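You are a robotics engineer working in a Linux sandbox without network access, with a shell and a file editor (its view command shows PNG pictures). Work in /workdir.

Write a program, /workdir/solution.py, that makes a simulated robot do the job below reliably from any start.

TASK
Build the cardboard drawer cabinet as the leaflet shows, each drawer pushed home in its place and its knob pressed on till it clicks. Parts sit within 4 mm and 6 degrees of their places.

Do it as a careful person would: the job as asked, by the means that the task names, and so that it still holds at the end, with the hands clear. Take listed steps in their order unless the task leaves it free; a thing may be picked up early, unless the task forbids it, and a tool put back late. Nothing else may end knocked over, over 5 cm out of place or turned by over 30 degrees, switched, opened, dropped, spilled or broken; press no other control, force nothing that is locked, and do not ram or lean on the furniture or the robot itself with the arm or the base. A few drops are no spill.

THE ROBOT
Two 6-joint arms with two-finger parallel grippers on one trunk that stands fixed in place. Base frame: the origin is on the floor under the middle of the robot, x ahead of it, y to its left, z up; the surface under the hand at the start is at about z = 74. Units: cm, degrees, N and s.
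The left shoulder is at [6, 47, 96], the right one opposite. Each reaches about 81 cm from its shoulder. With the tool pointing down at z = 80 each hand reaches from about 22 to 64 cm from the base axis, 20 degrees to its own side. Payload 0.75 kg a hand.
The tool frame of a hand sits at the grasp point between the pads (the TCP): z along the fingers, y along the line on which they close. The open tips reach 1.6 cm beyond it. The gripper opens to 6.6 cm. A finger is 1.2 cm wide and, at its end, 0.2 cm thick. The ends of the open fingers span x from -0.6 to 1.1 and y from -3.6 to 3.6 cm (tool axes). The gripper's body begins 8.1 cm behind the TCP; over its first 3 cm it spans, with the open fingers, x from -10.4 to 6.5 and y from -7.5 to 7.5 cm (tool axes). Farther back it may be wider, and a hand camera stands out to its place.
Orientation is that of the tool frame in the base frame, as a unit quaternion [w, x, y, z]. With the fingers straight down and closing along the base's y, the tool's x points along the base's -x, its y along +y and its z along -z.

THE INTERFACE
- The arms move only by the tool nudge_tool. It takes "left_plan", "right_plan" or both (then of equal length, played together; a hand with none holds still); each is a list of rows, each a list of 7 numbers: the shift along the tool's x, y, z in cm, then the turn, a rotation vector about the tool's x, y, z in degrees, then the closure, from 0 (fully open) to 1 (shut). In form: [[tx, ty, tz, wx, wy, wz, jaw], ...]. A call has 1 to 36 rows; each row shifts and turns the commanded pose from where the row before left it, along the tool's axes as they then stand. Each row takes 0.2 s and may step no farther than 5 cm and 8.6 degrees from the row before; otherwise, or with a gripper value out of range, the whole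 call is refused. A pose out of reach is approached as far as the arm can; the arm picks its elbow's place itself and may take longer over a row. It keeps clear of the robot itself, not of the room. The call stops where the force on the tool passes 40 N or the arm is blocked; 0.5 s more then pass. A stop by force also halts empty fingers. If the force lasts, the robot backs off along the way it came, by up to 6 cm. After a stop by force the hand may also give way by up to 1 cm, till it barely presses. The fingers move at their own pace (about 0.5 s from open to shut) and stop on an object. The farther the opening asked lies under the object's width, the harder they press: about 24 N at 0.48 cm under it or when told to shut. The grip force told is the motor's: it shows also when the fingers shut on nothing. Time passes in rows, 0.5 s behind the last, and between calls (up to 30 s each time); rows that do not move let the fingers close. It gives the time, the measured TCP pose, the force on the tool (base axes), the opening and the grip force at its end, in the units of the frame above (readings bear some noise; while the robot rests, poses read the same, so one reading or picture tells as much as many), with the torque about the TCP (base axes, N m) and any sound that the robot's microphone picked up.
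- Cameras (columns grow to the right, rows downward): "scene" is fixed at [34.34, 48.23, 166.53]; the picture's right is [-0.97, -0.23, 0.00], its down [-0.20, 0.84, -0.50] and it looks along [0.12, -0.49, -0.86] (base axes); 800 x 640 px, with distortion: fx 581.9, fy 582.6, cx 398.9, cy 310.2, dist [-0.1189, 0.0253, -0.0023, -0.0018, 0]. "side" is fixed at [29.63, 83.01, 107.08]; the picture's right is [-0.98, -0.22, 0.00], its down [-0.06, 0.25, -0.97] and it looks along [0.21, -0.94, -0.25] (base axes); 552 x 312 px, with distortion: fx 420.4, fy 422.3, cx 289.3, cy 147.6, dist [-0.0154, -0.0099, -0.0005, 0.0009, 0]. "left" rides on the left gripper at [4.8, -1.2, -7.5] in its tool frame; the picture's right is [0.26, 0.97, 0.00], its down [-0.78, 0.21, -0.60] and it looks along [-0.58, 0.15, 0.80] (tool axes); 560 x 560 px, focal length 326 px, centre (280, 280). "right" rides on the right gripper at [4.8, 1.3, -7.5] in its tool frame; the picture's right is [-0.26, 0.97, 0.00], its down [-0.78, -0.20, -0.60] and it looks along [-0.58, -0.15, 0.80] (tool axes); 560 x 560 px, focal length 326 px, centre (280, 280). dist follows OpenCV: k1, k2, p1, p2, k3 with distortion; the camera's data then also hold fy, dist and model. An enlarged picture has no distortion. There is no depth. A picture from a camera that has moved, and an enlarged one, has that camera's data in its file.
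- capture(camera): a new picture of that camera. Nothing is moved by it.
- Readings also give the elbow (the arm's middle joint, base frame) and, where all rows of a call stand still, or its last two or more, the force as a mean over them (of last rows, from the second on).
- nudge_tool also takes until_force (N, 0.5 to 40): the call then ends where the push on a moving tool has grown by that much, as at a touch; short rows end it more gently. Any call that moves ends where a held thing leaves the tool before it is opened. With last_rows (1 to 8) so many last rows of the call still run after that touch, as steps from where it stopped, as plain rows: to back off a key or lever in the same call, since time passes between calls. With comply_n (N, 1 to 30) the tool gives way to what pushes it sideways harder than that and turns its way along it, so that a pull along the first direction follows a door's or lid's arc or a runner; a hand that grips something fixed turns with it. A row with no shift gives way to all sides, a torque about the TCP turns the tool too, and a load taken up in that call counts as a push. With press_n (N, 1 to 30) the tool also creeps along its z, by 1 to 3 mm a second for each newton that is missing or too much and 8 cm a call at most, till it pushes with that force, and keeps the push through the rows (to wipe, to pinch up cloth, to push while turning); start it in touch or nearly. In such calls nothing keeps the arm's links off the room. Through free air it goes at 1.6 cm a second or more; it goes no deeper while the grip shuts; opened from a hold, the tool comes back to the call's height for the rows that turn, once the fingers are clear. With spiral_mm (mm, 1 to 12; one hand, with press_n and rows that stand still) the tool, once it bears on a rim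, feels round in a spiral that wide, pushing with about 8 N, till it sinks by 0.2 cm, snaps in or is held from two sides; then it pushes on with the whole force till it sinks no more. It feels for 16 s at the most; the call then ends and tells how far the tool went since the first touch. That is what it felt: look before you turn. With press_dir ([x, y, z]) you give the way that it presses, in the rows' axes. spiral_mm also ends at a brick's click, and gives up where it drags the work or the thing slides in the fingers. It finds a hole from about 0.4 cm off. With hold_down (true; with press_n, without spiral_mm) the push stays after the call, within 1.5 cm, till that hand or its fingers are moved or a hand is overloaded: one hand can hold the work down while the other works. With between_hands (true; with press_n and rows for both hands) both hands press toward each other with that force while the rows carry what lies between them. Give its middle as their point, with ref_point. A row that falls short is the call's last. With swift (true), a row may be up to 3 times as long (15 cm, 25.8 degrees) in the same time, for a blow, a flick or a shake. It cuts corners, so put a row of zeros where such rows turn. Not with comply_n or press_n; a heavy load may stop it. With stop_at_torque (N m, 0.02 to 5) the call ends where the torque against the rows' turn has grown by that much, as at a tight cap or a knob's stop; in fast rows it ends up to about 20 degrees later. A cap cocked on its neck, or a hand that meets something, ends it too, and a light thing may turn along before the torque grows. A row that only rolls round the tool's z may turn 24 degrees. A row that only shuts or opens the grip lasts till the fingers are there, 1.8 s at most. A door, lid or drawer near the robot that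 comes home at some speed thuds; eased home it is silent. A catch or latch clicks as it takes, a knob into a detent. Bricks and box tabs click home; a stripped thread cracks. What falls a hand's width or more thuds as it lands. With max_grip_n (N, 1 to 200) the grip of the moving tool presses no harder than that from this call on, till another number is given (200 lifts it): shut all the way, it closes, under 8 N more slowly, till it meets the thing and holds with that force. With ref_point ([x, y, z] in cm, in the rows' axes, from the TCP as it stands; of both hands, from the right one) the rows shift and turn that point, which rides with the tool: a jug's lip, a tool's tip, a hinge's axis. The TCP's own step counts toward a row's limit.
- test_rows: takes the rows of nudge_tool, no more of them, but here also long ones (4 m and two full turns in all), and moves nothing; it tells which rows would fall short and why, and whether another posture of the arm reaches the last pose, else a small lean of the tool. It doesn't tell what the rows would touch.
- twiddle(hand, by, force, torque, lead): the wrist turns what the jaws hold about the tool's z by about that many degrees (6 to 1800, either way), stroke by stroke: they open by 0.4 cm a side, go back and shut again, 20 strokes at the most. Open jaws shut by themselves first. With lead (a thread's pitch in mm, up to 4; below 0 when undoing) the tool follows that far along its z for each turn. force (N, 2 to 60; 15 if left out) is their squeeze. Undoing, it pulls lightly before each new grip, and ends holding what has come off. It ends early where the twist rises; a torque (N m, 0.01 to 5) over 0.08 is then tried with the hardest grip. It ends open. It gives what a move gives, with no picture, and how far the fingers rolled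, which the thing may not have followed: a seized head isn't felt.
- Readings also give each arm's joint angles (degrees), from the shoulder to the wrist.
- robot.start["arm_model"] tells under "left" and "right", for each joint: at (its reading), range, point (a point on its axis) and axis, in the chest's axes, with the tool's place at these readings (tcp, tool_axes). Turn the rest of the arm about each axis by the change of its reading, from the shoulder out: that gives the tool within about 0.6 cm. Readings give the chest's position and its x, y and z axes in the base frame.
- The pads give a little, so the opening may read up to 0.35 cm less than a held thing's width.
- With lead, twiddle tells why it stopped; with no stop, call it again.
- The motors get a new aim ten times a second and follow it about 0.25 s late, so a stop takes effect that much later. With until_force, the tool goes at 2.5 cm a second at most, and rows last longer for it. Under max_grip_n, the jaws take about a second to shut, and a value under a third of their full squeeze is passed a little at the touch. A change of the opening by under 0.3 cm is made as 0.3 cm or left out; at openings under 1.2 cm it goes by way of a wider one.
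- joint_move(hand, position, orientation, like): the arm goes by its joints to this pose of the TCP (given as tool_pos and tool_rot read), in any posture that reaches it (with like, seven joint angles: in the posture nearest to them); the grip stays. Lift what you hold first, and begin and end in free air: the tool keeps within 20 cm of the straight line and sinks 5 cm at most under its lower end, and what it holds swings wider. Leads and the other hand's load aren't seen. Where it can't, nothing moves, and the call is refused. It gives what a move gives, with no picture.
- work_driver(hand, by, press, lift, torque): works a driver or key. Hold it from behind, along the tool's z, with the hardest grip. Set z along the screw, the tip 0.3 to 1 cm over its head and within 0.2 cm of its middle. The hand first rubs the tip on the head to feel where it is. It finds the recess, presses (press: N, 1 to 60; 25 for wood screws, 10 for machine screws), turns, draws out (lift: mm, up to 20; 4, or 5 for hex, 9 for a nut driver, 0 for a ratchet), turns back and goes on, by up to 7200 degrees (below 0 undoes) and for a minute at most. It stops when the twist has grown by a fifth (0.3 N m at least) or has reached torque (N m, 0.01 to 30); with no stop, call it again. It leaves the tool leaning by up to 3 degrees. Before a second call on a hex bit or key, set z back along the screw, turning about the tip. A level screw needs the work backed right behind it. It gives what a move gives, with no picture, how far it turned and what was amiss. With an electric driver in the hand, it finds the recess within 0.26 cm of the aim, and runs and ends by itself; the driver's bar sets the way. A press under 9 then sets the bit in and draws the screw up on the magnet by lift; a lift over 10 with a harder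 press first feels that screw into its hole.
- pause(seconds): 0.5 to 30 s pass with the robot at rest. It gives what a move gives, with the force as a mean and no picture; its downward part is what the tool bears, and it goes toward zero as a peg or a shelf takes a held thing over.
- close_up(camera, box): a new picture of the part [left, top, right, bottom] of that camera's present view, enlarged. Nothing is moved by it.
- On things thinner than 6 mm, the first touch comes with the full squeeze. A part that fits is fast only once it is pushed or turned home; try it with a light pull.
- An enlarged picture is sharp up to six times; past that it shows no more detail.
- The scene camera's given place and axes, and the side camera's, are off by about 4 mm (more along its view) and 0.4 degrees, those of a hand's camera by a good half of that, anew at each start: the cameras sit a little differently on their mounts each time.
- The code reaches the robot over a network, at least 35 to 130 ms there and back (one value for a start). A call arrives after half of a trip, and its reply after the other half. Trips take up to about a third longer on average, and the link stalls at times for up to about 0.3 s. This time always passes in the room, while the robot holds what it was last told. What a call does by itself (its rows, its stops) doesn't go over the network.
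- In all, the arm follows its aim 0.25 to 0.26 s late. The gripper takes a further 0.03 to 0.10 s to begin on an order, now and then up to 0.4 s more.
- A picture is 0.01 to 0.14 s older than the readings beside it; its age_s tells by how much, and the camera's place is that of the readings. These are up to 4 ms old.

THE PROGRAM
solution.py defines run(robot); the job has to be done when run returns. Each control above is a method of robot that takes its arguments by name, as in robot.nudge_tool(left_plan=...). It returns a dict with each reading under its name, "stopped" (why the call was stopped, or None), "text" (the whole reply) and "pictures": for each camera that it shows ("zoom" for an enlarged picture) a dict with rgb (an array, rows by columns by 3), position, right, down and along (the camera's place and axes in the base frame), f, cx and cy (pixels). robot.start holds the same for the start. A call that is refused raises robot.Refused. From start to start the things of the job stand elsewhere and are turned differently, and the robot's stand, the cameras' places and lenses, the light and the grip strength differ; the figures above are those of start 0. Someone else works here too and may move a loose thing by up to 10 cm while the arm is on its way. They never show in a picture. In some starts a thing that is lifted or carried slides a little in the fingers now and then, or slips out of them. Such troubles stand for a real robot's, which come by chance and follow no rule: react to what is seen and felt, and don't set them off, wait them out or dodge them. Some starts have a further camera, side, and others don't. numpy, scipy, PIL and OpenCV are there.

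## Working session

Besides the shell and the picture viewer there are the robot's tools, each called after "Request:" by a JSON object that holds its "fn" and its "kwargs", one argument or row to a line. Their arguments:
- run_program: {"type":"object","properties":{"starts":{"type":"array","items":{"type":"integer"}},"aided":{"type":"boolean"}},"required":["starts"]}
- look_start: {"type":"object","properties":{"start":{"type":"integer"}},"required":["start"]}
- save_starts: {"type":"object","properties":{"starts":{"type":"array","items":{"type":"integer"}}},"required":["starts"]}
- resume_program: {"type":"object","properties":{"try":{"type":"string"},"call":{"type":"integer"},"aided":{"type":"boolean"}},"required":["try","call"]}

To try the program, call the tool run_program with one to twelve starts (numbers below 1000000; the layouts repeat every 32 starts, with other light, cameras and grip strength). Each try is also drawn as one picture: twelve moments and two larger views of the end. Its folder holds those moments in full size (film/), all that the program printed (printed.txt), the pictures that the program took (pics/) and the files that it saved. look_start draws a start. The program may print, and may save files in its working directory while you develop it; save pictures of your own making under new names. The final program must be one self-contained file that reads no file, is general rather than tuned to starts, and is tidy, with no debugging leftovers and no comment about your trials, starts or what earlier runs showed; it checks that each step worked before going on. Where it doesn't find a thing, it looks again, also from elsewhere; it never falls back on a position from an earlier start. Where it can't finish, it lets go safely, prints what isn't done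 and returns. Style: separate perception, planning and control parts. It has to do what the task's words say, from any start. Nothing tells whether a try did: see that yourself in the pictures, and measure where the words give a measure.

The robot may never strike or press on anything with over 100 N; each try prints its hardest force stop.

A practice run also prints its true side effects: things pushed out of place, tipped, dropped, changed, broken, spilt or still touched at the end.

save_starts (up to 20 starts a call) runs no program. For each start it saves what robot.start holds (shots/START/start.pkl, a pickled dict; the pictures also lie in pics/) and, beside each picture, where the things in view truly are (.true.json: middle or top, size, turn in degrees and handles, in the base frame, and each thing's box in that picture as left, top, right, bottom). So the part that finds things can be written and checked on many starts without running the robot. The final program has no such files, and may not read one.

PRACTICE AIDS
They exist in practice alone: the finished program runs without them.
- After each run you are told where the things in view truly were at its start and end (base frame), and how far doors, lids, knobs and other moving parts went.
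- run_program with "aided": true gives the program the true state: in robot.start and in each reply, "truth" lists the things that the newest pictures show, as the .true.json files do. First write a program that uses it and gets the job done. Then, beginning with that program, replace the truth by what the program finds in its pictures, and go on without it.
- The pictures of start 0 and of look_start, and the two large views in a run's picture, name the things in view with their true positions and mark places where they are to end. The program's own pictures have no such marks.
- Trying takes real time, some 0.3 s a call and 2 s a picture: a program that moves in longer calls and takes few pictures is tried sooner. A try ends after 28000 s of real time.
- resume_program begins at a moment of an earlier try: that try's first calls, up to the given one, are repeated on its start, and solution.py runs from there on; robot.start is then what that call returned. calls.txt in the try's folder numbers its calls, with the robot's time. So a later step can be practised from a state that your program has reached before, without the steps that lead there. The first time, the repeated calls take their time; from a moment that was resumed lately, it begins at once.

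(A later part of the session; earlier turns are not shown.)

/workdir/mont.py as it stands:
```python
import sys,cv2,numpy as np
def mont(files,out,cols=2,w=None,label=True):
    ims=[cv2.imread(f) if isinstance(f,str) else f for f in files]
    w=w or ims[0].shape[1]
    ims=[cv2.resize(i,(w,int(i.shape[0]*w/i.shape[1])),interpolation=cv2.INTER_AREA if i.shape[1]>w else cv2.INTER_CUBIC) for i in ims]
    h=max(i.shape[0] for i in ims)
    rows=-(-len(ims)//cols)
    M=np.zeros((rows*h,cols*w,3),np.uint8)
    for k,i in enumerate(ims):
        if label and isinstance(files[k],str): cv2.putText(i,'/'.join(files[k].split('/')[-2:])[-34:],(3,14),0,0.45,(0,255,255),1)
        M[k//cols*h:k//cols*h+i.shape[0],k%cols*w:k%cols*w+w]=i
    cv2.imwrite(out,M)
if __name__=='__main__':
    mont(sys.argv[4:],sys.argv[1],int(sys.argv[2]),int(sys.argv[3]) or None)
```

View /workdir/v/a.png

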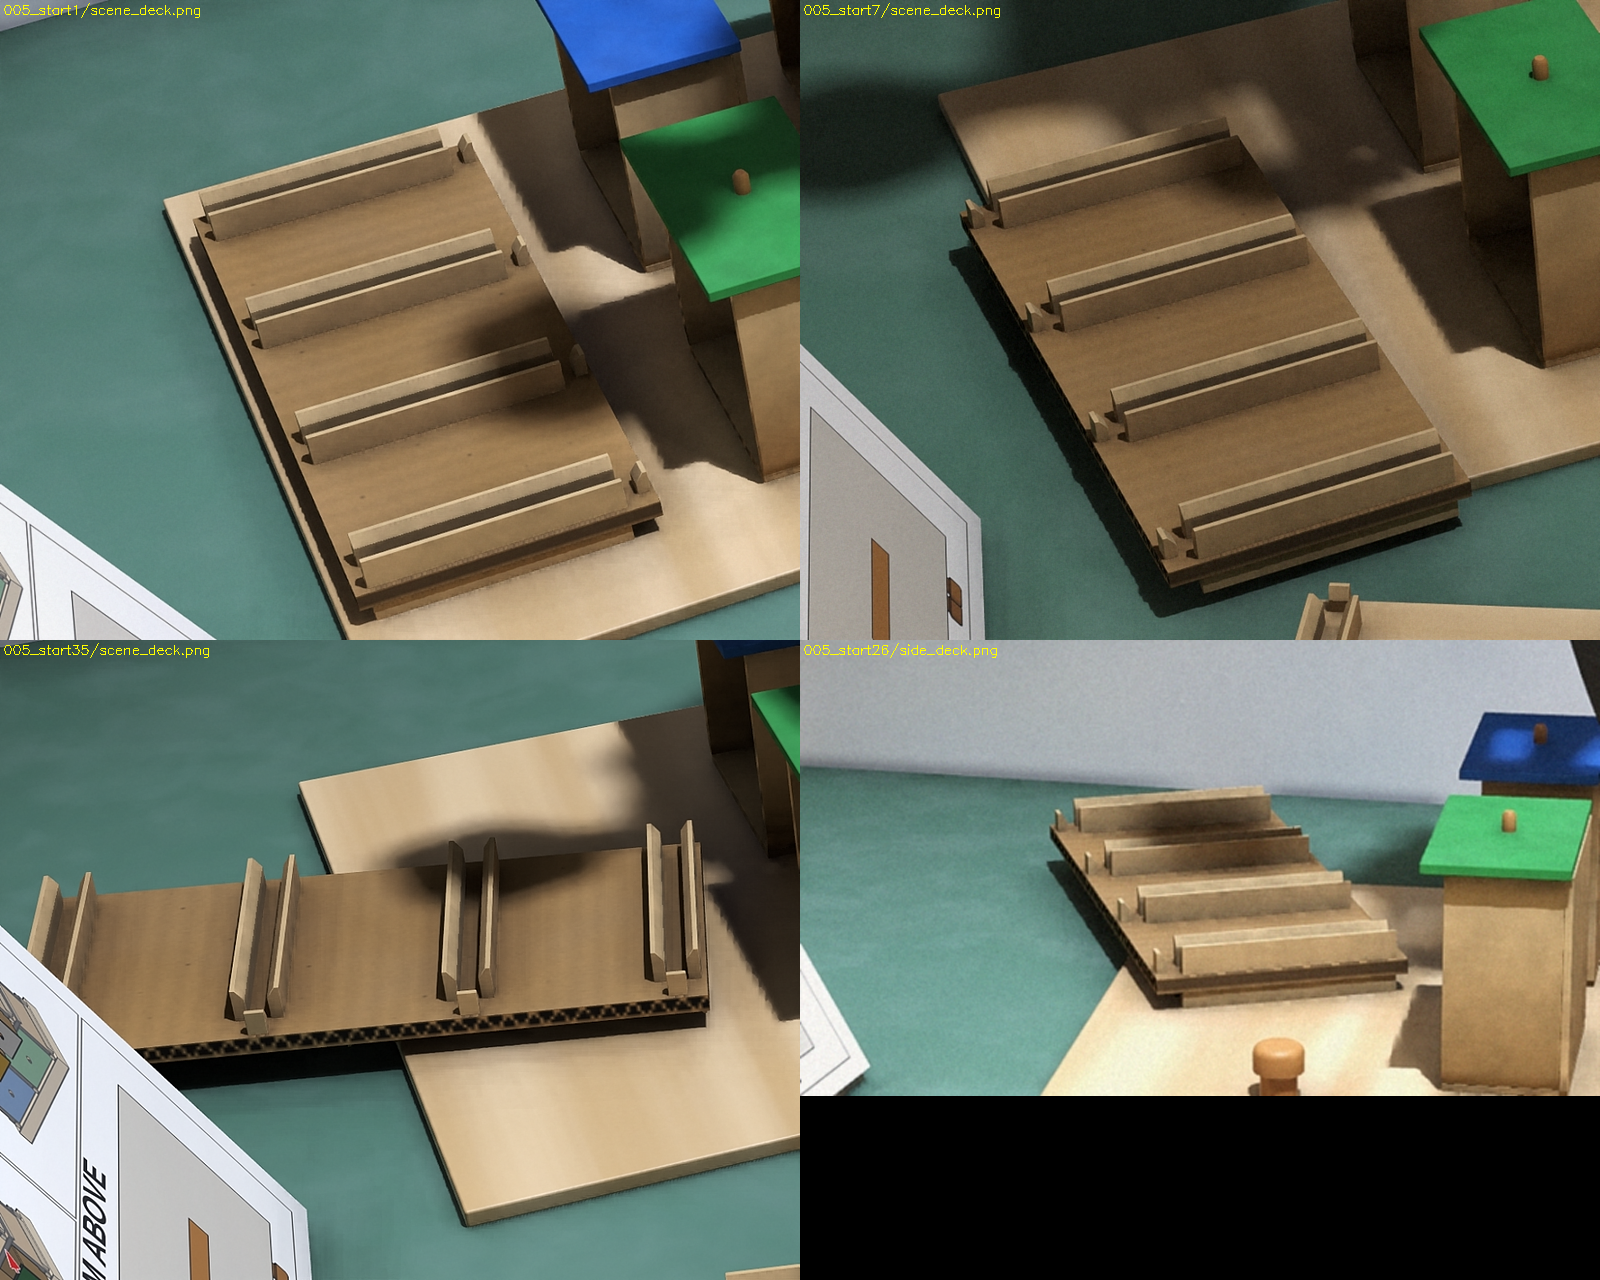

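View /workdir/v/b.png

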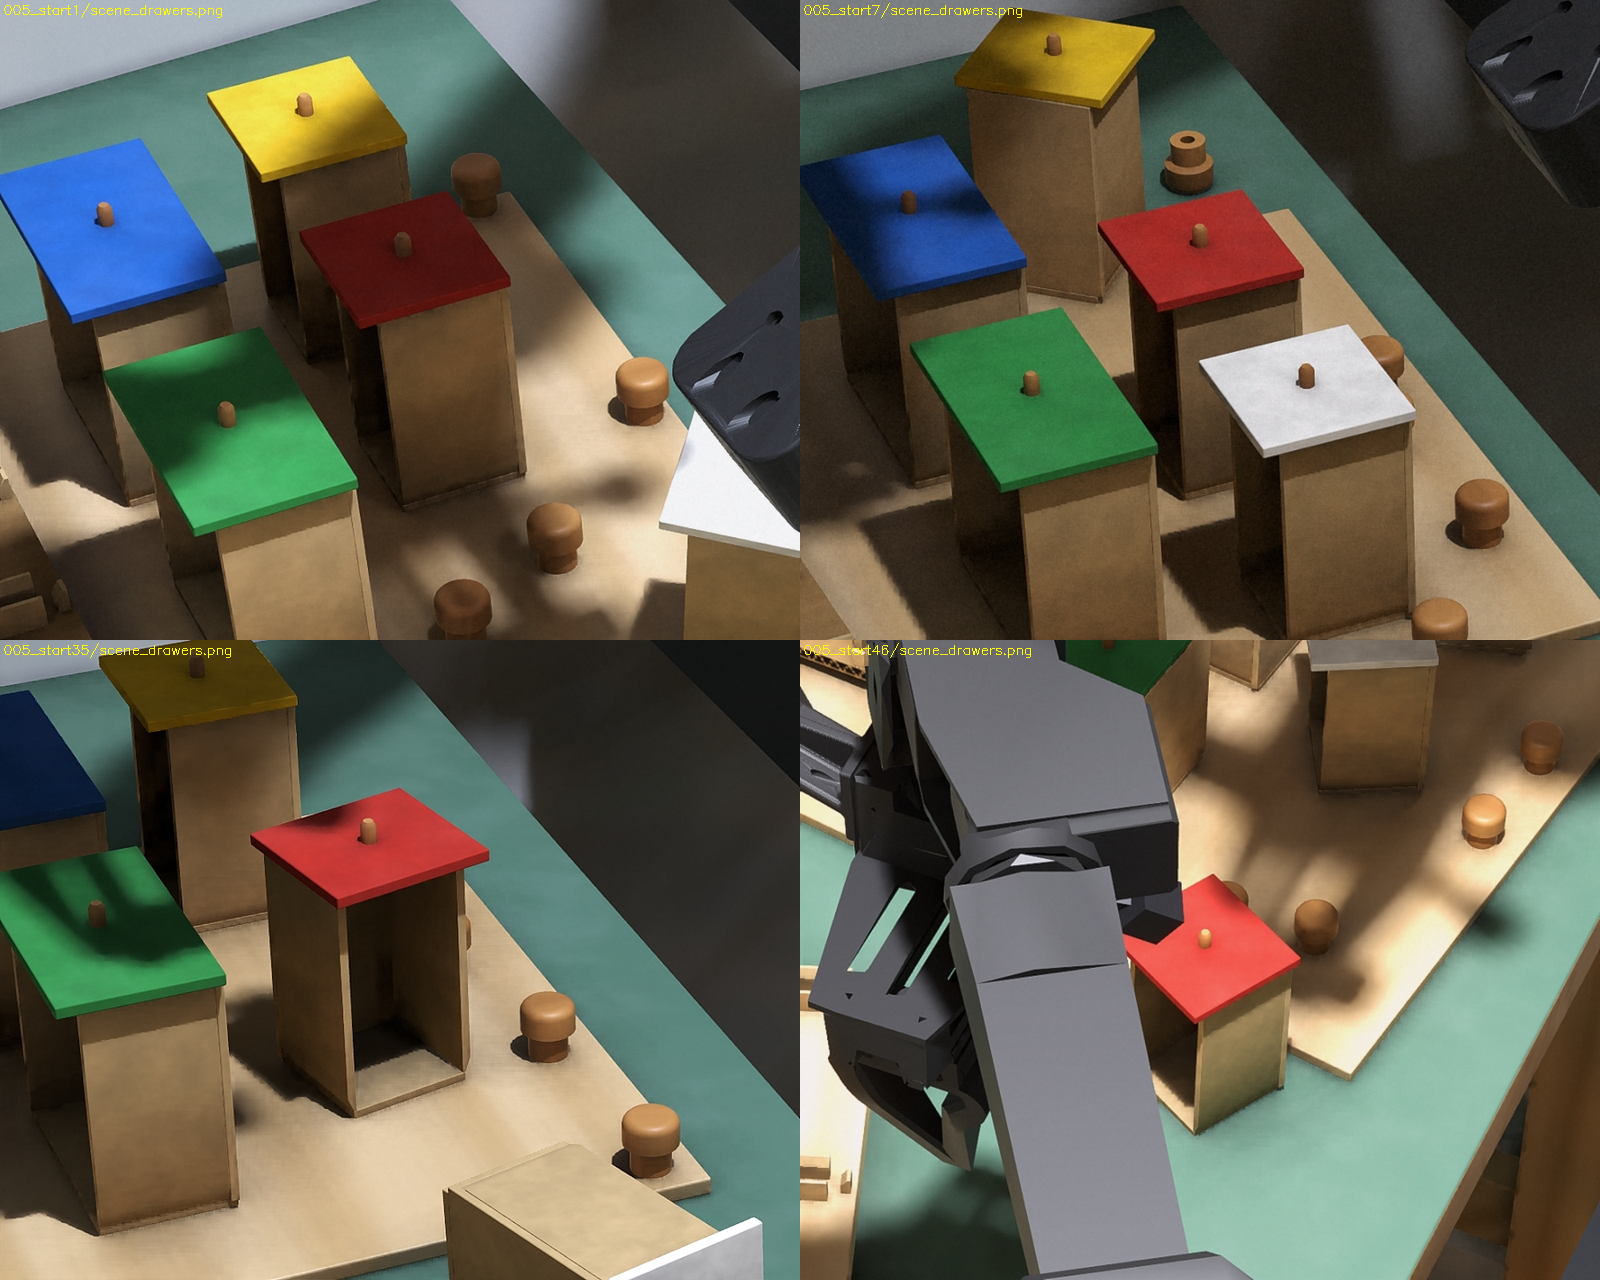

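View /workdir/v/c.png

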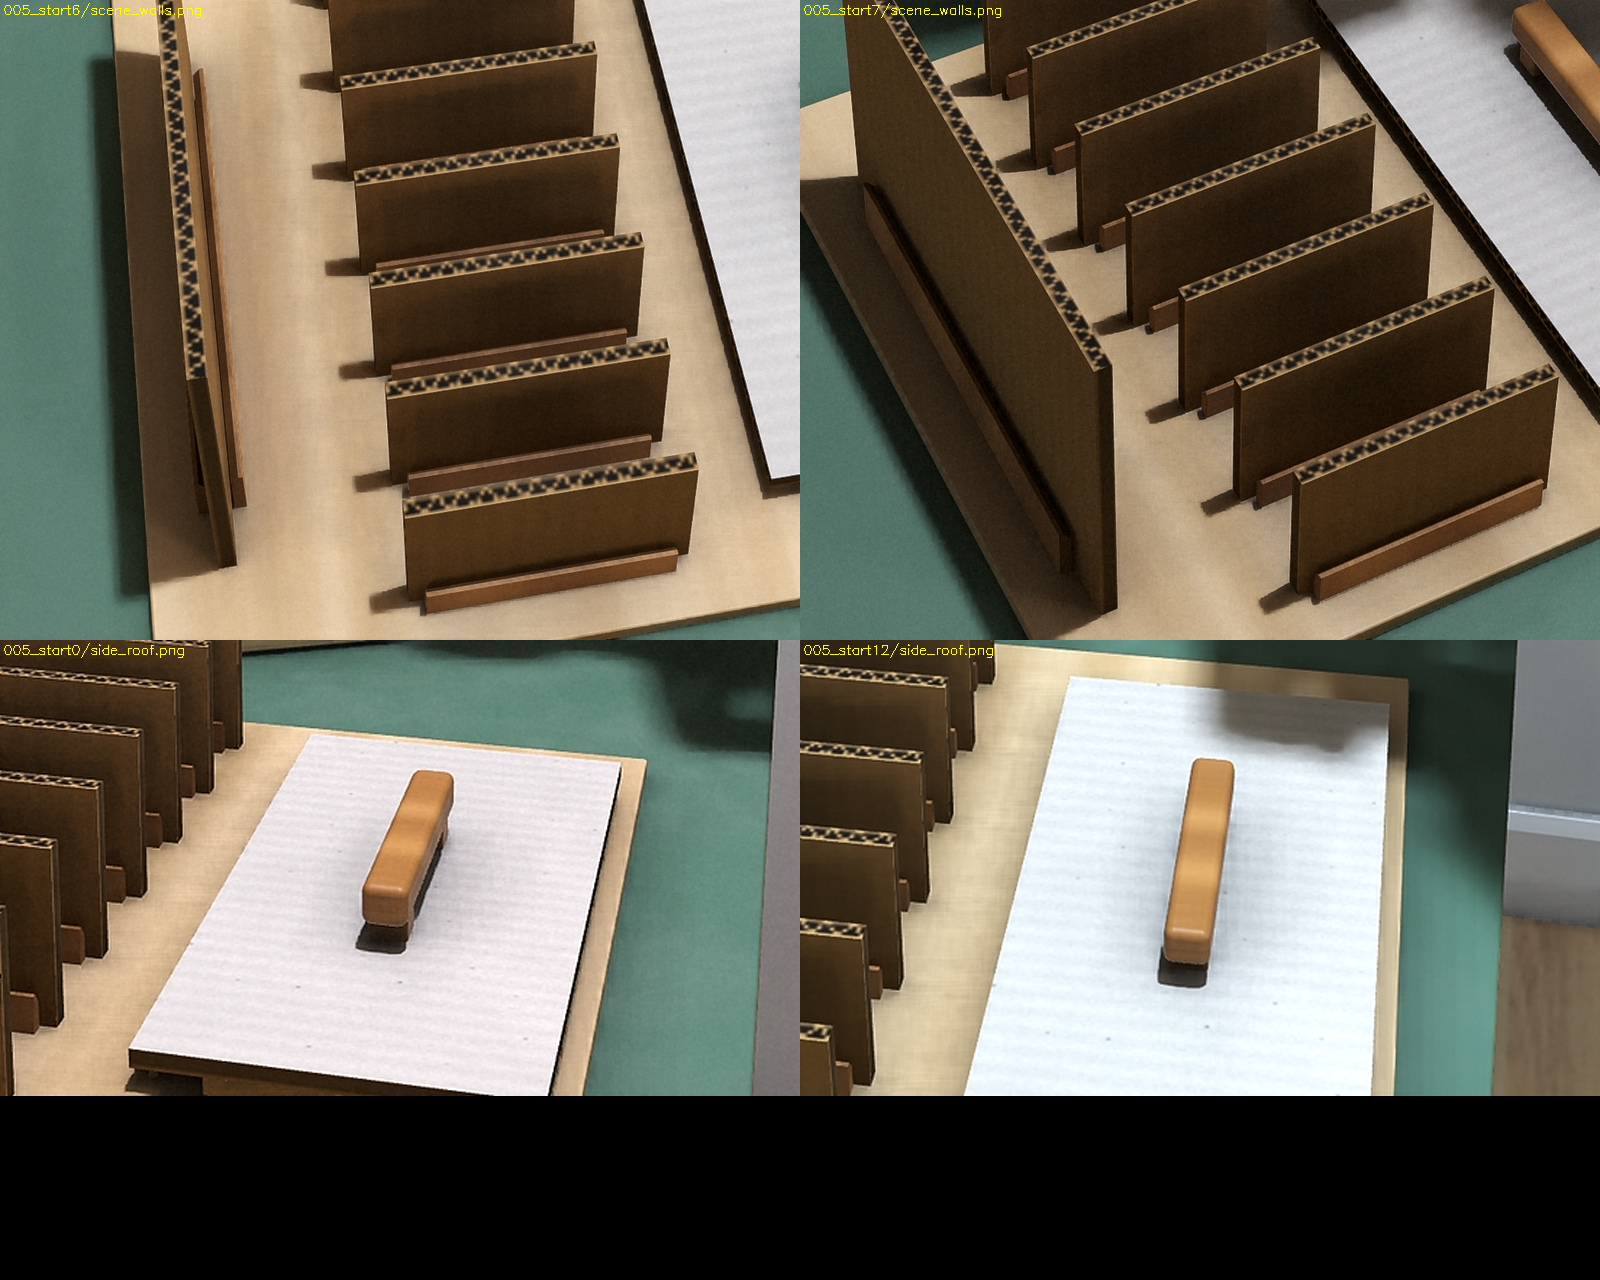

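```bash
mkdir -p /workdir/src /workdir/dev; cd /workdir
cat > src/a_geometry.py <<'EOF'
import itertools
import math
from dataclasses import dataclass, field

import cv2
import numpy as np
from scipy import ndimage
from scipy.spatial.transform import Rotation

# =============================================================================
# Geometry: poses are 4 x 4 matrices, lengths are in cm
# =============================================================================

X, Y, Z = np.eye(3)
DEG = math.pi / 180


def unit(v):
    v = np.asarray(v, float)
    return v / np.maximum(np.linalg.norm(v, axis=-1, keepdims=True), 1e-12)


def pose(position=(0, 0, 0), rotation=None):
    T = np.eye(4)
    T[:3, 3] = position
    if rotation is not None:
        T[:3, :3] = rotation
    return T


def shift(x=0.0, y=0.0, z=0.0):
    return pose((x, y, z))


def rotation(vector):
    return cv2.Rodrigues(np.asarray(vector, float))[0]


def rotation_vector(R):
    return Rotation.from_matrix(R[..., :3, :3]).as_rotvec()


def turn(axis, degrees):
    return pose(rotation=rotation(np.asarray(axis, float) * degrees * DEG))


def inverse(T):
    out = np.zeros_like(T)
    out[..., :3, :3] = np.swapaxes(T[..., :3, :3], -1, -2)
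    out[..., :3, 3] = -np.einsum("...ji,...j->...i", T[..., :3, :3], T[..., :3, 3])
    out[..., 3, 3] = 1
    return out


def apply(T, points):
    return np.asarray(points, float) @ T[:3, :3].T + T[:3, 3]


def moved(T, step):
    """T after a small step (shift, rotation vector) along its own axes."""
    return T @ pose(step[:3], rotation(step[3:]))


def step_between(A, B):
    """The step along A's axes that leads to B."""
    D = inverse(A) @ B
    return np.concatenate([D[..., :3, 3], rotation_vector(D)], axis=-1)


def gap_between(A, B):
    """Distance (cm) and angle (degrees) between two poses."""
    step = step_between(A, B)
    return np.linalg.norm(step[:3]), np.linalg.norm(step[3:]) / DEG


def blend(A, B, share):
    return moved(A, share * step_between(A, B))


def lifted(T, vector):
    """T shifted along the world's axes."""
    return pose(vector) @ T


def heading(vector):
    return math.degrees(math.atan2(vector[1], vector[0]))


def direction(degrees):
    return np.array([math.cos(degrees * DEG), math.sin(degrees * DEG), 0.0])


def flat_pose(x, y, z, yaw):
    return shift(x, y, z) @ turn(Z, yaw)


def frame(position, z_axis, y_axis):
    z_axis = unit(z_axis)
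    x_axis = unit(np.cross(y_axis, z_axis))
    return pose(position, np.column_stack([x_axis, np.cross(z_axis, x_axis), z_axis]))


def cross_matrix(v):
    return np.array([[0, -v[2], v[1]], [v[2], 0, -v[0]], [-v[1], v[0], 0.0]])


def step_map(T):
    """Maps a step along the axes of A to the same motion as a step of A @ T."""
    Rt = T[:3, :3].T
    return np.block([[Rt, -Rt @ cross_matrix(T[:3, 3])], [np.zeros((3, 3)), Rt]])


@dataclass
class Solid:
    """A convex piece. Of a round one only the outline shows as an edge."""

    vertices: np.ndarray
    faces: list
    paint: str
    round: bool = False

    def placed(self, T):
        return Solid(apply(T, self.vertices), self.faces, self.paint, self.round)


def loft(rings, paint, round=False):
    n, m = len(rings[0]), len(rings)
    faces = [list(range(n)), list(range((m - 1) * n, m * n))]
    for k, i in itertools.product(range(m - 1), range(n)):
        j = (i + 1) % n
        faces.append([k * n + i, k * n + j, (k + 1) * n + j, (k + 1) * n + i])
    return Solid(np.concatenate(rings).astype(float), faces, paint, round)


def prism(outline, axis, span, paint):
    """The outline (in the two other axes, in their order) drawn out along an axis."""
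    return loft([np.insert(np.array(outline, float), axis, w, axis=1) for w in span], paint)


def box(xs, ys, zs, paint):
    return prism([(xs[0], ys[0]), (xs[1], ys[0]), (xs[1], ys[1]), (xs[0], ys[1])], 2, zs, paint)


def lathe(profile, paint, sides=20):
    """A body of revolution about z from (radius, height) pairs."""
    a = np.arange(sides) * 2 * math.pi / sides
    swell = 2 / (1 + math.cos(math.pi / sides))
    rings = [np.column_stack([swell * r * np.cos(a), swell * r * np.sin(a), np.full(sides, h)]) for r, h in profile]
    return loft(rings, paint, round=True)


class Shape:
    """A rigid thing made of convex pieces, with its face planes and edges."""

    def __init__(self, solids):
        self.solids = solids
        planes, first, paints, ends, sides, creases = [], [], [], [], [], []
        for solid in solids:
            first.append(len(planes))
            V, middle, owner = solid.vertices, solid.vertices.mean(0), {}
            for face in solid.faces:
                P = V[face]
                normal = unit(np.cross(P, np.roll(P, -1, 0)).sum(0))
                normal *= np.sign(normal @ (P[0] - middle))
                planes.append([*normal, -normal @ P.mean(0)])
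                paints.append(solid.paint)
                for i, j in zip(face, face[1:] + face[:1]):
                    other = owner.pop((min(i, j), max(i, j)), None)
                    if other is None:
                        owner[min(i, j), max(i, j)] = normal
                    else:
                        ends.append([V[i], V[j]])
                        sides.append([normal, other])
                        creases.append(not solid.round or normal @ other < 0.4)
        self.planes, self.first, self.paints = np.array(planes), np.array(first), np.array(paints)
        self.ends, self.sides, self.creases = np.array(ends), np.array(sides), np.array(creases)
        self.vertices = np.concatenate([s.vertices for s in solids])
        self.low, self.high = self.vertices.min(0), self.vertices.max(0)
        self.middle = (self.low + self.high) / 2
        self.radius = np.linalg.norm(self.vertices - self.middle, axis=1).max()
        self.planes32 = self.planes.astype(np.float32)

    def cast(self, origin, rays, shrink=0.0):
        """For rays origin + t * ray: the t of the first hit (inf for none) and the plane hit."""
        reach = np.full(len(rays), np.inf)
        plane = np.zeros(len(rays), int)
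        to_middle = self.middle - origin
        along = rays @ to_middle / np.einsum("ij,ij->i", rays, rays)
        near = np.flatnonzero(np.linalg.norm(rays * along[:, None] - to_middle, axis=1) < self.radius + abs(shrink))
        if len(near) == 0:
            return reach, plane
        height = (self.planes[:, :3] @ origin + self.planes[:, 3] + shrink).astype(np.float32)
        rate = self.planes32[:, :3] @ rays[near].T.astype(np.float32)
        rate[np.abs(rate) < 1e-7] = 1e-7
        t = -height[:, None] / rate
        entry, leave = np.where(rate < 0, t, -np.inf), np.where(rate > 0, t, np.inf)
        t_in, t_out = np.maximum.reduceat(entry, self.first), np.minimum.reduceat(leave, self.first)
        best = np.where((t_in < t_out) & (t_out > 0), t_in, np.inf).min(0)
        reach[near], plane[near] = best, np.argmax(entry == best, axis=0)
        return reach, plane

    def clearance(self, points):
        """A lower bound of each point's distance from the shape; below 0 inside it."""
        height = self.planes32[:, :3] @ points.T.astype(np.float32) + self.planes32[:, 3:]
        return np.maximum.reduceat(height, self.first).min(0)
EOF
cat > dev/meas.py <<'EOF'
import sys,pickle,numpy as np,cv2
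sys.path.insert(0,'/workdir/src')
from a_geometry import *
def cam(p):
    T=pose(p['position'],np.column_stack([p['right'],p['down'],p['along']]))
    u,s,vt=np.linalg.svd(T[:3,:3]); T[:3,:3]=u@vt
    return T,np.array([[p['f'],0,p['cx']],[0,p['f'],p['cy']],[0,0,1]])
def load(s): return pickle.load(open(f'/workdir/runs/005_start{s}/out.pkl','rb'))
def truth(o,n): return [t for t in o['truth'] if t['name']==n][0]
def proj(Tco,K,P):
    c=apply(Tco,P); return (c@K.T)[:,:2]/c[:,2:]
def back(Tco,K,uv,axis,val):
    Toc=inverse(Tco); d=Toc[:3,:3]@np.linalg.solve(K,[uv[0],uv[1],1]); o=Toc[:3,3]
    return o+d*(val-o[axis])/d[axis]
if __name__=='__main__':
    o=load(35); t=truth(o,'cabinet plinth'); Tc,K=cam(o['side_plinth'])
    To=flat_pose(*t['centre'][:2],74,t['yaw']); Tco=inverse(Tc)@To
    im=o['side_plinth']['rgb'][:,:,::-1]; im=cv2.resize(im,None,fx=3,fy=3,interpolation=cv2.INTER_CUBIC)
    im=(255*(im/255.)**0.7).astype(np.uint8)
    cv2.imwrite('/workdir/v/a.png',im)
    print(t,K,proj(Tco,K,[[-10.6,-5.65,0],[-10.6,-5.65,2],[10.6,-5.65,2],[10.6,5.65,2],[10.6,5.65,0]])*3)
EOF
python3 dev/meas.py
```

```text
{'name': 'cabinet plinth', 'centre': [47.0, -4.0, 75.7], 'size': [21.2, 11.3, 3.4], 'yaw': 168.0, 'tilt': 0, 'foot_top_z': [74.0, 77.4]} [[2.2806e+03 0.0000e+00 4.2380e+02]
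 [0.0000e+00 2.2806e+03 2.2500e+02]
 [0.0000e+00 0.0000e+00 1.0000e+00]] [[  72.35347422  521.29947854]
 [  59.60381658  410.80071571]
 [1191.61733693  869.61804262]
 [1629.52146398  509.65335581]
 [1625.66832047  621.5969029 ]]
```

View /workdir/v/a.png

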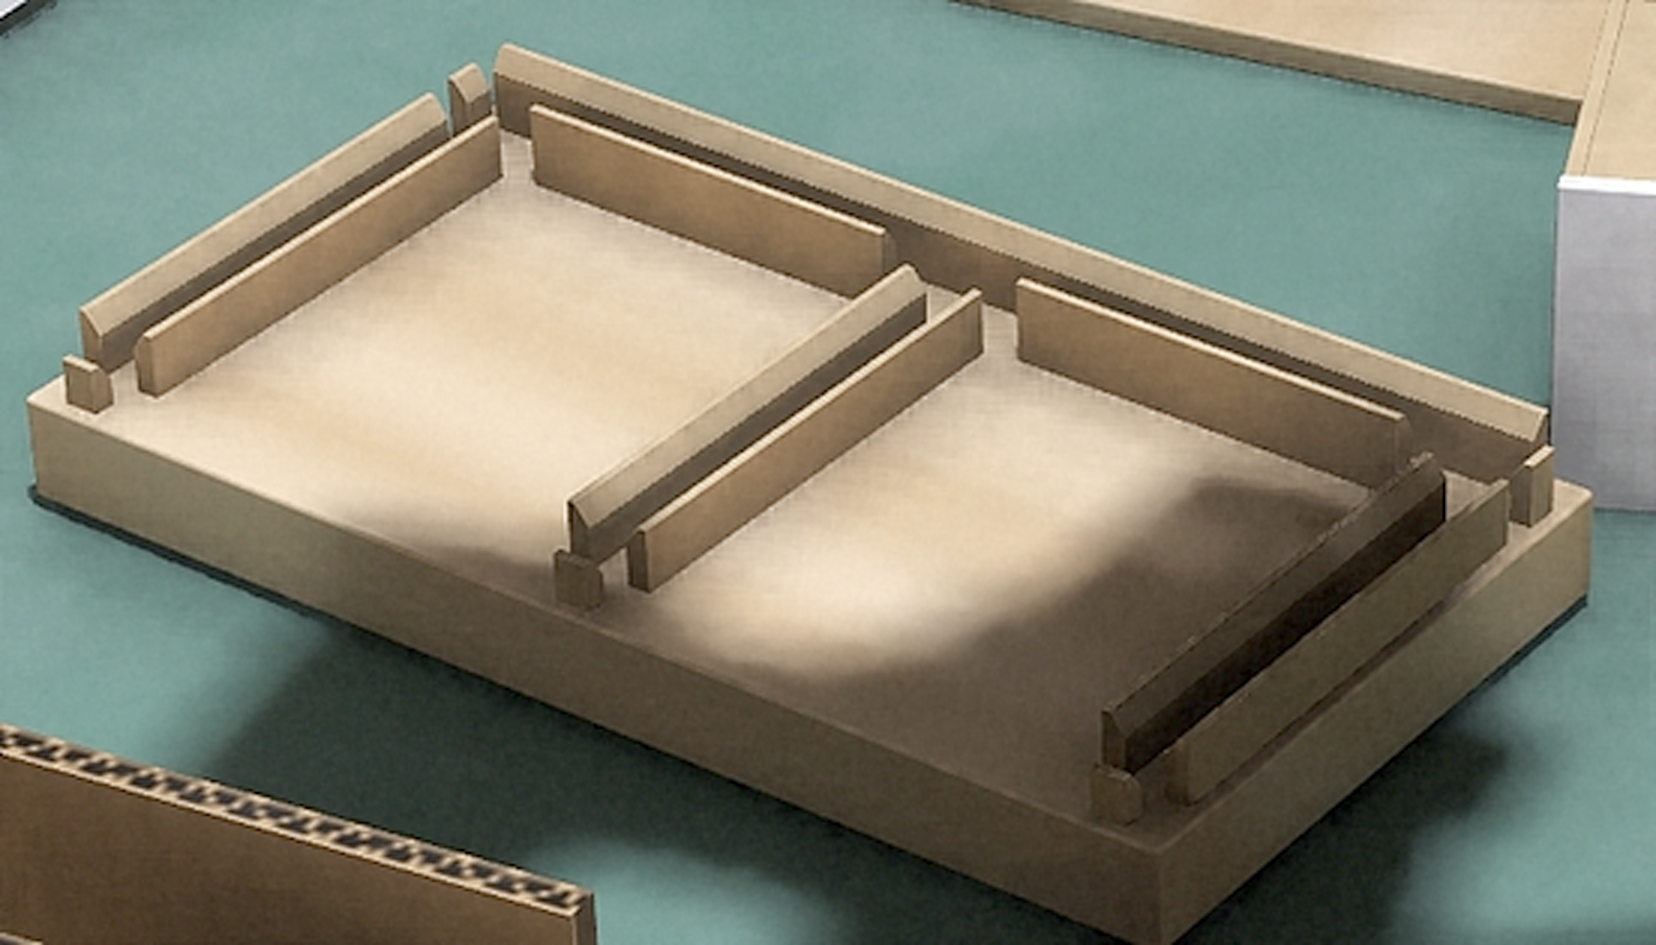

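```bash
cd /workdir; cat > dev/m1.py <<'EOF'
from meas import *
from scipy.optimize import least_squares
o=load(35); t=truth(o,'cabinet plinth'); Tc,K=cam(o['side_plinth'])
To=flat_pose(*t['centre'][:2],74,t['yaw']); T0=inverse(Tc)@To
uv=(np.array([[35,497],[29,402],[1162,855],[1593,493],[1588,595]])+.5)/3
def f(x):
    h=x[6]; P=[[-10.6,-5.65,0],[-10.6,-5.65,h],[10.6,-5.65,h],[10.6,5.65,h],[10.6,5.65,0]]
    return np.r_[(proj(moved(T0,x[:6]),K,P)-uv).ravel(),x[3:6]*20]
r=least_squares(f,[0]*6+[1.8]); print(r.x,r.fun.round(1)); T=moved(T0,r.x[:6]); h=r.x[6]
def col(name,b,*tops):
    p=back(T,K,(np.array(b)+.5)/3,2,h); print(name,p.round(2),[back(T,K,(np.array(q)+.5)/3,0,p[0]).round(2) for q in tops])
col('stopL fl',(68,404),(65,357)); col('stopL fr',(97,413),(95,367)); col('stopL br',(112,403),(111,380))
col('stopM fr',(586,610),(585,561)); col('stopM fl',(557,600)); col('stopM br',(601,600))
col('railL2 fr',(157,395),(154,337)); col('railL2 fl',(140,390),(138,357)); col('railL2 br',(501,177),(497,120))
col('railM2 fr',(646,590),(646,532)); col('railM2 fl',(630,584)); col('railM2 br',(982,350),(981,292))
col('railR2 fr',(1192,803)); col('railR2 br',(1507,541),(1508,482))
col('inner L l',(535,182),(532,108)); col('inner R l',(1018,358),(1019,283))
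col('end R',(1533,526),(1536,463)); col('end R b',(1552,510),(1553,449))
print(back(T,K,(np.array([884,231])+.5)/3,2,h+1.3),back(T,K,(np.array([1403,418])+.5)/3,2,h+1.3),back(T,K,(np.array([1547,408])+.5)/3,2,3.4),back(T,K,(np.array([508,43])+.5)/3,2,3.4))
EOF
cd dev; python3 m1.py
```

```text
[-7.23991799e-01  8.71289161e-02  1.41998312e-01  2.63995215e-04
  5.36129111e-03  1.21070905e-02  1.77207792e+00] [ 0.8  0.4 -0.9 -0.5  0.1 -0.1 -0.3  0.6  0.2 -0.5  0.   0.1  0.2]
stopL fl [-10.01  -5.36   1.77] [array([-10.01,  -5.32,   2.59])]
stopL fr [-9.47 -5.31  1.77] [array([-9.47, -5.25,  2.56])]
stopL br [-9.47 -4.96  1.77] [array([-9.47, -4.93,  2.17])]
stopM fr [ 0.13 -5.35  1.77] [array([ 0.13, -5.31,  2.6 ])]
stopM fl [-0.39 -5.38  1.77] []
stopM br [ 0.14 -5.02  1.77] []
railL2 fr [-9.06 -4.4   1.77] [array([-9.06, -4.33,  2.78])]
railL2 fl [-9.38 -4.43  1.77] [array([-9.38, -4.4 ,  2.35])]
railL2 br [-9.    3.8   1.77] [array([-9.  ,  3.79,  2.83])]
railM2 fr [ 0.52 -4.44  1.77] [array([ 0.52, -4.36,  2.75])]
railM2 fl [ 0.22 -4.44  1.77] []
railM2 br [0.58 3.85 1.77] [array([0.58, 3.86, 2.81])]
railR2 fr [10.23 -4.38  1.77] []
railR2 br [10.23  3.85  1.77] [array([10.23,  3.83,  2.82])]
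inner L l [-8.45  3.98  1.77] [array([-8.45,  4.03,  3.12])]
inner R l [1.18 3.97 1.77] [array([1.18, 4.03, 3.09])]
end R [10.33  4.41  1.77] [array([10.33,  4.44,  2.87])]
end R b [10.33  4.95  1.77] [array([10.33,  4.92,  2.86])]
[-1.50142271  4.15087818  3.07207792] [8.19052811 4.10587    3.07207792] [10.08636945  5.10909395  3.4       ] [-9.79703994  5.09294022  3.4       ]
```

```bash
cd /workdir; cat > src/c_edges.py <<'EOF'
from a_geometry import *  # dev

# =============================================================================
# Perception, part 1: fitting a known shape to the edges in a picture
# =============================================================================


class View:
    """A picture without distortion, with the camera's pose as it was given."""

    def __init__(self, picture, camera):
        self.camera = camera
        u, _, vt = np.linalg.svd(np.column_stack([picture["right"], picture["down"], picture["along"]]))
        self.given = pose(picture["position"], u @ vt)
        self.f, self.centre = float(picture["f"]), np.array([picture["cx"], picture["cy"]]) - 0.5
        self.rgb = np.ascontiguousarray(picture["rgb"])
        self.size = np.array(self.rgb.shape[1::-1])
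        if picture.get("dist") is not None:
            K = np.array([[self.f, 0, self.centre[0]], [0, self.f, self.centre[1]], [0, 0, 1]])
            lens = K.copy()
            lens[1, 1] = picture.get("fy", self.f)
            maps = cv2.initUndistortRectifyMap(lens, np.array(picture["dist"], float), None, K, tuple(self.size), cv2.CV_32FC1)
            self.rgb = cv2.remap(self.rgb, *maps, cv2.INTER_CUBIC, borderMode=cv2.BORDER_REPLICATE)
        self.levels = []

    def level(self, n):
        """Brightness and two colour ratios, as logarithms, at 1 / 2**n of the size."""
        if not self.levels:
            rgb = self.rgb.astype(np.float32)
            bright = np.log(cv2.GaussianBlur(rgb.mean(2), (0, 0), 0.8) + 12)
            r, g, b = cv2.split(np.log(cv2.GaussianBlur(rgb, (0, 0), 1.1) + 20))
            self.levels.append(cv2.merge([bright, 1.3 * (r - g), 1.0 * ((r + g) / 2 - b)]))
        while len(self.levels) <= n:
            self.levels.append(cv2.pyrDown(self.levels[-1]))
        return self.levels[n]

    def project(self, points):
        """Pixels of points that are given in the camera's axes."""
        return self.f * points[..., :2] / np.maximum(points[..., 2:], 0.1) + self.centre

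    def rays(self, pixels):
        xy = (np.asarray(pixels, float) - self.centre) / self.f
        return np.concatenate([xy, np.ones_like(xy[..., :1])], axis=-1)

    def inside(self, pixels, margin=2):
        return np.all((pixels >= margin) & (pixels <= self.size - 1 - margin), axis=-1)


def hidden(points, blockers, shrink=0.02):
    """Which points (camera axes) lie behind one of the (shape, pose in the camera) pairs."""
    covered = np.zeros(len(points), bool)
    for shape, T in blockers:
        back = inverse(T)
        covered |= shape.cast(back[:3, 3], points @ back[:3, :3].T, shrink)[0] < 1
    return covered


@dataclass
class Outline:
    """Points on the visible edges of a shape, and how a step of the shape moves them across."""

    points: np.ndarray
    pixels: np.ndarray
    normals: np.ndarray
    slopes: np.ndarray
    edge: np.ndarray
    share: np.ndarray


def outline_of(view, shape, T, blockers=(), count=500, spacing=4.0):
    eye = inverse(T)[:3, 3]
    facing = np.einsum("esk,ek->es", shape.sides, eye - shape.ends[:, 0]) > 0
    edges = np.flatnonzero(np.where(shape.creases, facing.any(1), facing[:, 0] != facing[:, 1]))
    ends = apply(T, shape.ends[edges])
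    ahead = (ends[..., 2] > 0.5).any(1)
    edges, ends = edges[ahead], ends[ahead]
    lengths = np.minimum(np.linalg.norm(np.diff(view.project(ends), axis=1)[:, 0], axis=1), 3 * view.size.max())
    spacing = max(spacing, lengths.sum() / (4 * count))
    n = np.floor(lengths / spacing + 0.6).astype(int)
    edge = np.repeat(edges, n)
    share = (np.arange(n.sum()) - np.repeat(np.cumsum(n) - n, n) + 0.5) / np.repeat(n, n)
    run = shape.ends[edge, 1] - shape.ends[edge, 0]
    points = shape.ends[edge, 0] + share[:, None] * run
    seen = apply(T, points)
    keep = np.flatnonzero((seen[:, 2] > 1) & view.inside(view.project(seen), 4))
    keep = keep[~hidden(seen[keep], [(shape, T), *blockers])]
    if len(keep) > count:
        keep = keep[np.linspace(0, len(keep) - 1, count).astype(int)]
    points, seen, run = points[keep], seen[keep], run[keep] @ T[:3, :3].T
    tangents = unit(run[:, :2] - seen[:, :2] * (run[:, 2] / seen[:, 2])[:, None])
    normals = np.column_stack([-tangents[:, 1], tangents[:, 0]])
    push = np.column_stack([normals, -(normals * seen[:, :2]).sum(1) / seen[:, 2]]) * (view.f / seen[:, 2:])
    push = push @ T[:3, :3]
    return Outline(points, view.project(seen), normals, np.hstack([push, np.cross(points, push)]), edge[keep], share[keep])


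def edge_peaks(view, outline, level, reach, keep):
    """The strongest edges across each outline point: offsets (pixels of that level) and strengths (0 to 1)."""
    across = np.arange(-reach - 2, reach + 3, dtype=np.float32)
    normals = outline.normals.astype(np.float32)
    line = (outline.pixels / 2**level).astype(np.float32)[:, None] + across[:, None] * normals[:, None]
    along = normals[:, None, ::-1] * np.float32([1, -1])
    image = view.level(level)
    rows = [cv2.remap(image, line + np.float32(d) * along, None, cv2.INTER_LINEAR, borderMode=cv2.BORDER_REPLICATE) for d in (-3, -1.5, 0, 1.5, 3)]
    profile = sum(rows) / len(rows)
    slope = np.linalg.norm(profile[:, 2:] - profile[:, :-2], axis=2) / 2
    sideways = np.linalg.norm(rows[3] + rows[4] - rows[0] - rows[1], axis=2)[:, 2:-2] / 9
    before, here, after = slope[:, :-2], slope[:, 1:-1], slope[:, 2:]
    clean = np.maximum(here - 0.7 * sideways, 0) ** 2
    strength = np.where((here > before) & (here >= after), clean / (clean + 0.022**2), 0)
    offset = across[2:-2] + 0.5 * (before - after) / np.minimum(before - 2 * here + after, -1e-9)
    best = np.argsort(-strength, axis=1)[:, :keep]
    return np.take_along_axis(offset, best, 1).clip(-reach - 1, reach + 1), np.take_along_axis(strength, best, 1)


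@dataclass
class Fit:
    """A shape's pose in the camera's axes, with what the edges alone tell about it."""

    pose: np.ndarray
    information: np.ndarray
    pull: np.ndarray
    support: float
    count: int

    @property
    def score(self):
        return (self.support - 0.25) * self.count


def climb(slopes, offsets, strengths, steps, mean, stiffness, widths, weight):
    """Improves several guesses of the step at once, over ever narrower edges."""
    for width in widths:
        miss = offsets[None] - (steps @ slopes.T)[:, :, None]
        likely = strengths[None] * np.exp(-0.5 * (miss / width) ** 2)
        total = likely.sum(2)
        trust = weight / (total + 0.15) / width**2
        information = np.einsum("gn,ni,nj->gij", total * trust, slopes, slopes, optimize=True)
        pull = ((likely * miss).sum(2) * trust) @ slopes
        change = np.linalg.solve(information + stiffness, (pull + (mean - steps) @ stiffness)[..., None])[..., 0]
        steps = steps + change
    off = steps - mean
    merit = weight * np.log1p(likely.max(2) / 0.15).sum(1) - 0.5 * np.einsum("gi,ij,gj->g", off, stiffness, off)
    return steps, merit, information, pull - np.einsum("gij,gj->gi", information, change), likely.max(2)


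def best_guesses(slopes, offsets, strengths, reach, mean, covariance, rng, count):
    """Draws steps from the prior and returns distinct ones that put most of the outline on edges."""
    pick = np.linspace(0, len(slopes) - 1, min(len(slopes), 160)).astype(int)
    slopes, offsets, strengths = slopes[pick], offsets[pick], strengths[pick]
    grid = np.arange(-reach - 6, reach + 7)
    table = (strengths[:, :, None] * np.exp(-0.5 * ((offsets[:, :, None] - grid) / 1.8) ** 2)).max(1)
    table = np.log1p(table / 0.3).astype(np.float32)
    table -= 0.5 * ndimage.uniform_filter1d(table, 15, axis=1)
    root = np.linalg.cholesky(covariance + 1e-12 * np.eye(6))
    white = rng.normal(size=(2500, 6)) * rng.uniform(0.3, 1.6, (2500, 1))
    white[0] = 0
    for spread in (0.3, 0.12, None):
        moves = ((mean + white @ root.T) @ slopes.T).astype(np.float32)
        cells = np.clip(np.rint(moves - grid[0]), 0, len(grid) - 1).astype(int)
        merit = table[np.arange(len(slopes)), cells].mean(1) - 0.003 * (white**2).sum(1)
        chosen = []
        for i in np.argsort(-merit)[:300]:
            if not chosen or np.sqrt(((moves[chosen] - moves[i]) ** 2).mean(1)).min() > 1.2:
                chosen.append(i)
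                if len(chosen) == (20 if spread else count):
                    break
        white = white[chosen]
        if spread:
            white = np.concatenate([white, np.repeat(white, 50, 0) + spread * rng.normal(size=(50 * len(white), 6))])
    return mean + white @ root.T


def fit_shape(view, shape, prior, covariance, blockers=(), search=True):
    """The pose near the prior (camera axes; covariance along the shape's axes) at which shape and picture agree best."""
    rng = np.random.default_rng(1)
    stiffness = np.linalg.inv(covariance + 1e-10 * np.eye(6))
    T, doubt, level = prior, covariance, None
    for _ in range(7):
        outline = outline_of(view, shape, T, blockers, spacing=3.0)
        n = len(outline.points)
        if n < 12:
            return Fit(prior, np.zeros((6, 6)), np.zeros(6), 0.0, n)
        spread = 3 * np.sqrt(np.percentile(np.einsum("ni,ij,nj->n", outline.slopes, doubt, outline.slopes), 80))
        first, last = level is None, level == 0
        extent = np.ptp(outline.pixels, axis=0).max()
        coarsest = int(np.clip(np.log2(max(extent, 1) / 45), 0, 3))
        level = int(np.clip(np.ceil(np.log2(max(spread, 1) / 24)), 0, coarsest)) if first else max(level - 1, 0)
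        reach = int(np.clip(spread / 2**level, 4, 60))
        offsets, strengths = edge_peaks(view, outline, level, reach, min(3 + reach // 4, 12))
        slopes, mean = outline.slopes / 2**level, step_between(T, prior)
        weight = min(1.0, 60 / n)
        if search and not last and reach > 4:
            steps = best_guesses(slopes, offsets, strengths, reach, mean * first, doubt, rng, 8)
        else:
            steps = np.zeros((1, 6))
        widths = (1.0, 0.8, 0.7, 0.7) if last else (2.0, 1.6, 1.3, 1.0, 1.0, 0.8, 0.8)
        steps, merit, information, pull, hits = climb(slopes, offsets, strengths, steps, mean, stiffness, widths, weight)
        k = np.argmax(merit)
        T = moved(T, steps[k])
        if last:
            break
        doubt = np.linalg.inv(stiffness + information[k] * 2.0 / (weight * n * 3))
    return Fit(T, information[k], pull[k], float(hits[k].mean()), n)
EOF
cat > dev/gfit.py <<'EOF'
"""fit geometry parameters over many views"""
import sys,pickle,time
sys.path.insert(0,'/workdir/src')
from c_edges import *
def draw(view,items,scale=1,gamma=0.8,blockers=()):
    im=view.rgb[:,:,::-1]; im=(255*(im/255.)**gamma).astype(np.uint8)
    im=cv2.resize(im,None,fx=scale,fy=scale,interpolation=cv2.INTER_CUBIC)
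    for k,(sh,T) in enumerate(items):
        o=outline_of(view,sh,T,[b for j,b in enumerate(items) if j!=k]+list(blockers),count=2500,spacing=5/scale)
        for p in (o.pixels+.5)*scale-.5:
            cv2.circle(im,(int(p[0]*16),int(p[1]*16)),12,[(255,0,255),(0,255,255),(255,255,0),(0,0,255)][k%4],-1,cv2.LINE_AA,4)
    return im
def gfit(make,P,free,obs,sig,its=6,prior=0.15,verbose=True):
    """obs: list of [view,T,blockers]"""
    cov=np.diag(np.array(sig)**2); P0=dict(P)
    for it in range(its):
        sh=make(**P); alt=[make(**{**P,k:P[k]+1e-3}) for k in free]
        H=np.eye(len(free))/prior**2; g=np.array([P0[k]-P[k] for k in free])/prior**2; sup=[]
        for ob in obs:
            v,T=ob[:2]; bl=ob[2] if len(ob)>2 else ()
            if len(ob)<4: ob[2:]=[bl,T]
            f=fit_shape(v,sh,ob[3] if it<2 else T,cov if it<2 else cov*0.02,bl); T=ob[1]=f.pose; sup.append(round(f.support,2))
            o=outline_of(v,sh,T,bl,count=1500)
            if len(o.points)<20: continue
            off,st=edge_peaks(v,o,0,7,4)
            wd=[2.5,2,1.5,1.2,1,.8,.8,.8][min(it,7)]
            lk=st*np.exp(-.5*(off/wd)**2); tot=lk.sum(1); w=tot/(tot+.15)/wd**2*0.3; r=(lk*off).sum(1)/(tot+1e-9)
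            G=np.column_stack([((a.ends[o.edge,0]*(1-o.share[:,None])+a.ends[o.edge,1]*o.share[:,None]-o.points)*o.slopes[:,:3]).sum(1)/1e-3 for a in alt])
            J=o.slopes; A=(J.T*w)@J+np.linalg.inv(cov); B=(G.T*w)@J; b=(J.T*w)@r+np.linalg.inv(cov)@step_between(T,ob[3])
            H+=(G.T*w)@G-B@np.linalg.solve(A,B.T); g+=(G.T*w)@r-B@np.linalg.solve(A,b)
        d=np.linalg.solve(H,g)
        for k,x in zip(free,d): P[k]+=x
    s=np.sqrt(np.diag(np.linalg.inv(H)))
    print('support',sup); print({k:'%.3f±%.3f'%(P[k],e) for k,e in zip(free,s)})
    return P
EOF
cat > dev/g_plinth.py <<'EOF'
from gfit import *
from meas import load,truth
sys.path.insert(0,'/workdir'); from mont import mont
def rail(inner,out,thick,z0,h,sh,flat):
    return [(inner,z0),(inner+out*thick,z0),(inner+out*thick,z0+h),(inner+out*(thick-flat),z0+h),(inner,z0+sh)]
def make(H,g,t,h,sh,fl,y0,y1,sy,sh2,sth,sw,st,by,bg,ih,ish,ix0,ix1,oh,osh,ox,ex,eh,esh,wx,W,D):
    S=[box((-W,W),(-D,D),(0,H),'wood')]
    for x in (-wx,0,wx):
        for s in (-1,1): S.append(prism(rail(x+s*g,s,t,H,h,sh,fl),1,(y0,y1),'wood'))
        S.append(prism(rail(sy,-1,st,H,sth,sh2,fl),0,(x-sw,x+sw),'wood'))
    for s in (-1,1):
        S.append(prism(rail(by-bg,-1,t,H,ih,ish,fl),0,(s*ix0,s*ix1),'wood'))
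        S.append(prism(rail(s*ex,s,st,H,eh,esh,fl),1,(by-sw,by+sw),'wood'))
    S.append(prism(rail(by+bg,1,t,H,oh,osh,fl),0,(-ox,ox),'wood'))
    return Shape(S)
P=dict(H=1.8,g=.33,t=.3,h=1.0,sh=.55,fl=.06,y0=-4.4,y1=3.85,sy=-5.0,sh2=.4,sth=.8,sw=.28,st=.3,by=4.65,bg=.34,ih=1.3,ish=.85,ix0=1.3,ix1=8.3,oh=1.6,osh=1.1,ox=9.9,ex=10.0,eh=1.1,esh=.7,wx=9.6,W=10.6,D=5.65)
obs=[]
for s,c in [(0,'scene'),(1,'scene'),(6,'scene'),(7,'scene'),(35,'scene'),(12,'side'),(26,'side'),(35,'side'),(7,'side'),(46,'side')]:
    o=load(s); t=truth(o,'cabinet plinth'); v=View(o[c+'_plinth'],c)
    obs.append([v,inverse(v.given)@flat_pose(*t['centre'][:2],74,t['yaw'])])
t0=time.time()
P=gfit(make,P,[k for k in P if k not in('wx',)],obs,[.7,.7,.7,.01,.01,.015],its=8)
print(time.time()-t0)
mont([draw(o[0],[(make(**P),o[1])],sc) for o,sc in [(obs[1],1),(obs[3],1),(obs[5],1.45),(obs[7],1.45)]],'/workdir/v/a.png',2,800)
EOF
cd dev; python3 g_plinth.py
```

```text
support [0.68, 0.45, 0.58, 0.6, 0.73, 0.71, 0.48, 0.64, 0.54, 0.52]
{'H': '1.869±0.004', 'g': '0.343±0.002', 't': '0.247±0.002', 'h': '1.192±0.003', 'sh': '0.797±0.004', 'fl': '0.006±0.002', 'y0': '-4.532±0.007', 'y1': '3.842±0.011', 'sy': '-5.016±0.008', 'sh2': '0.500±0.020', 'sth': '0.851±0.009', 'sw': '0.305±0.004', 'st': '0.382±0.007', 'by': '4.652±0.005', 'bg': '0.400±0.002', 'ih': '1.392±0.004', 'ish': '0.877±0.015', 'ix0': '1.301±0.008', 'ix1': '8.314±0.008', 'oh': '1.555±0.004', 'osh': '1.081±0.006', 'ox': '10.007±0.007', 'ex': '9.994±0.007', 'eh': '1.250±0.012', 'esh': '0.834±0.017', 'W': '10.558±0.003', 'D': '5.646±0.005'}
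5.337336778640747
```

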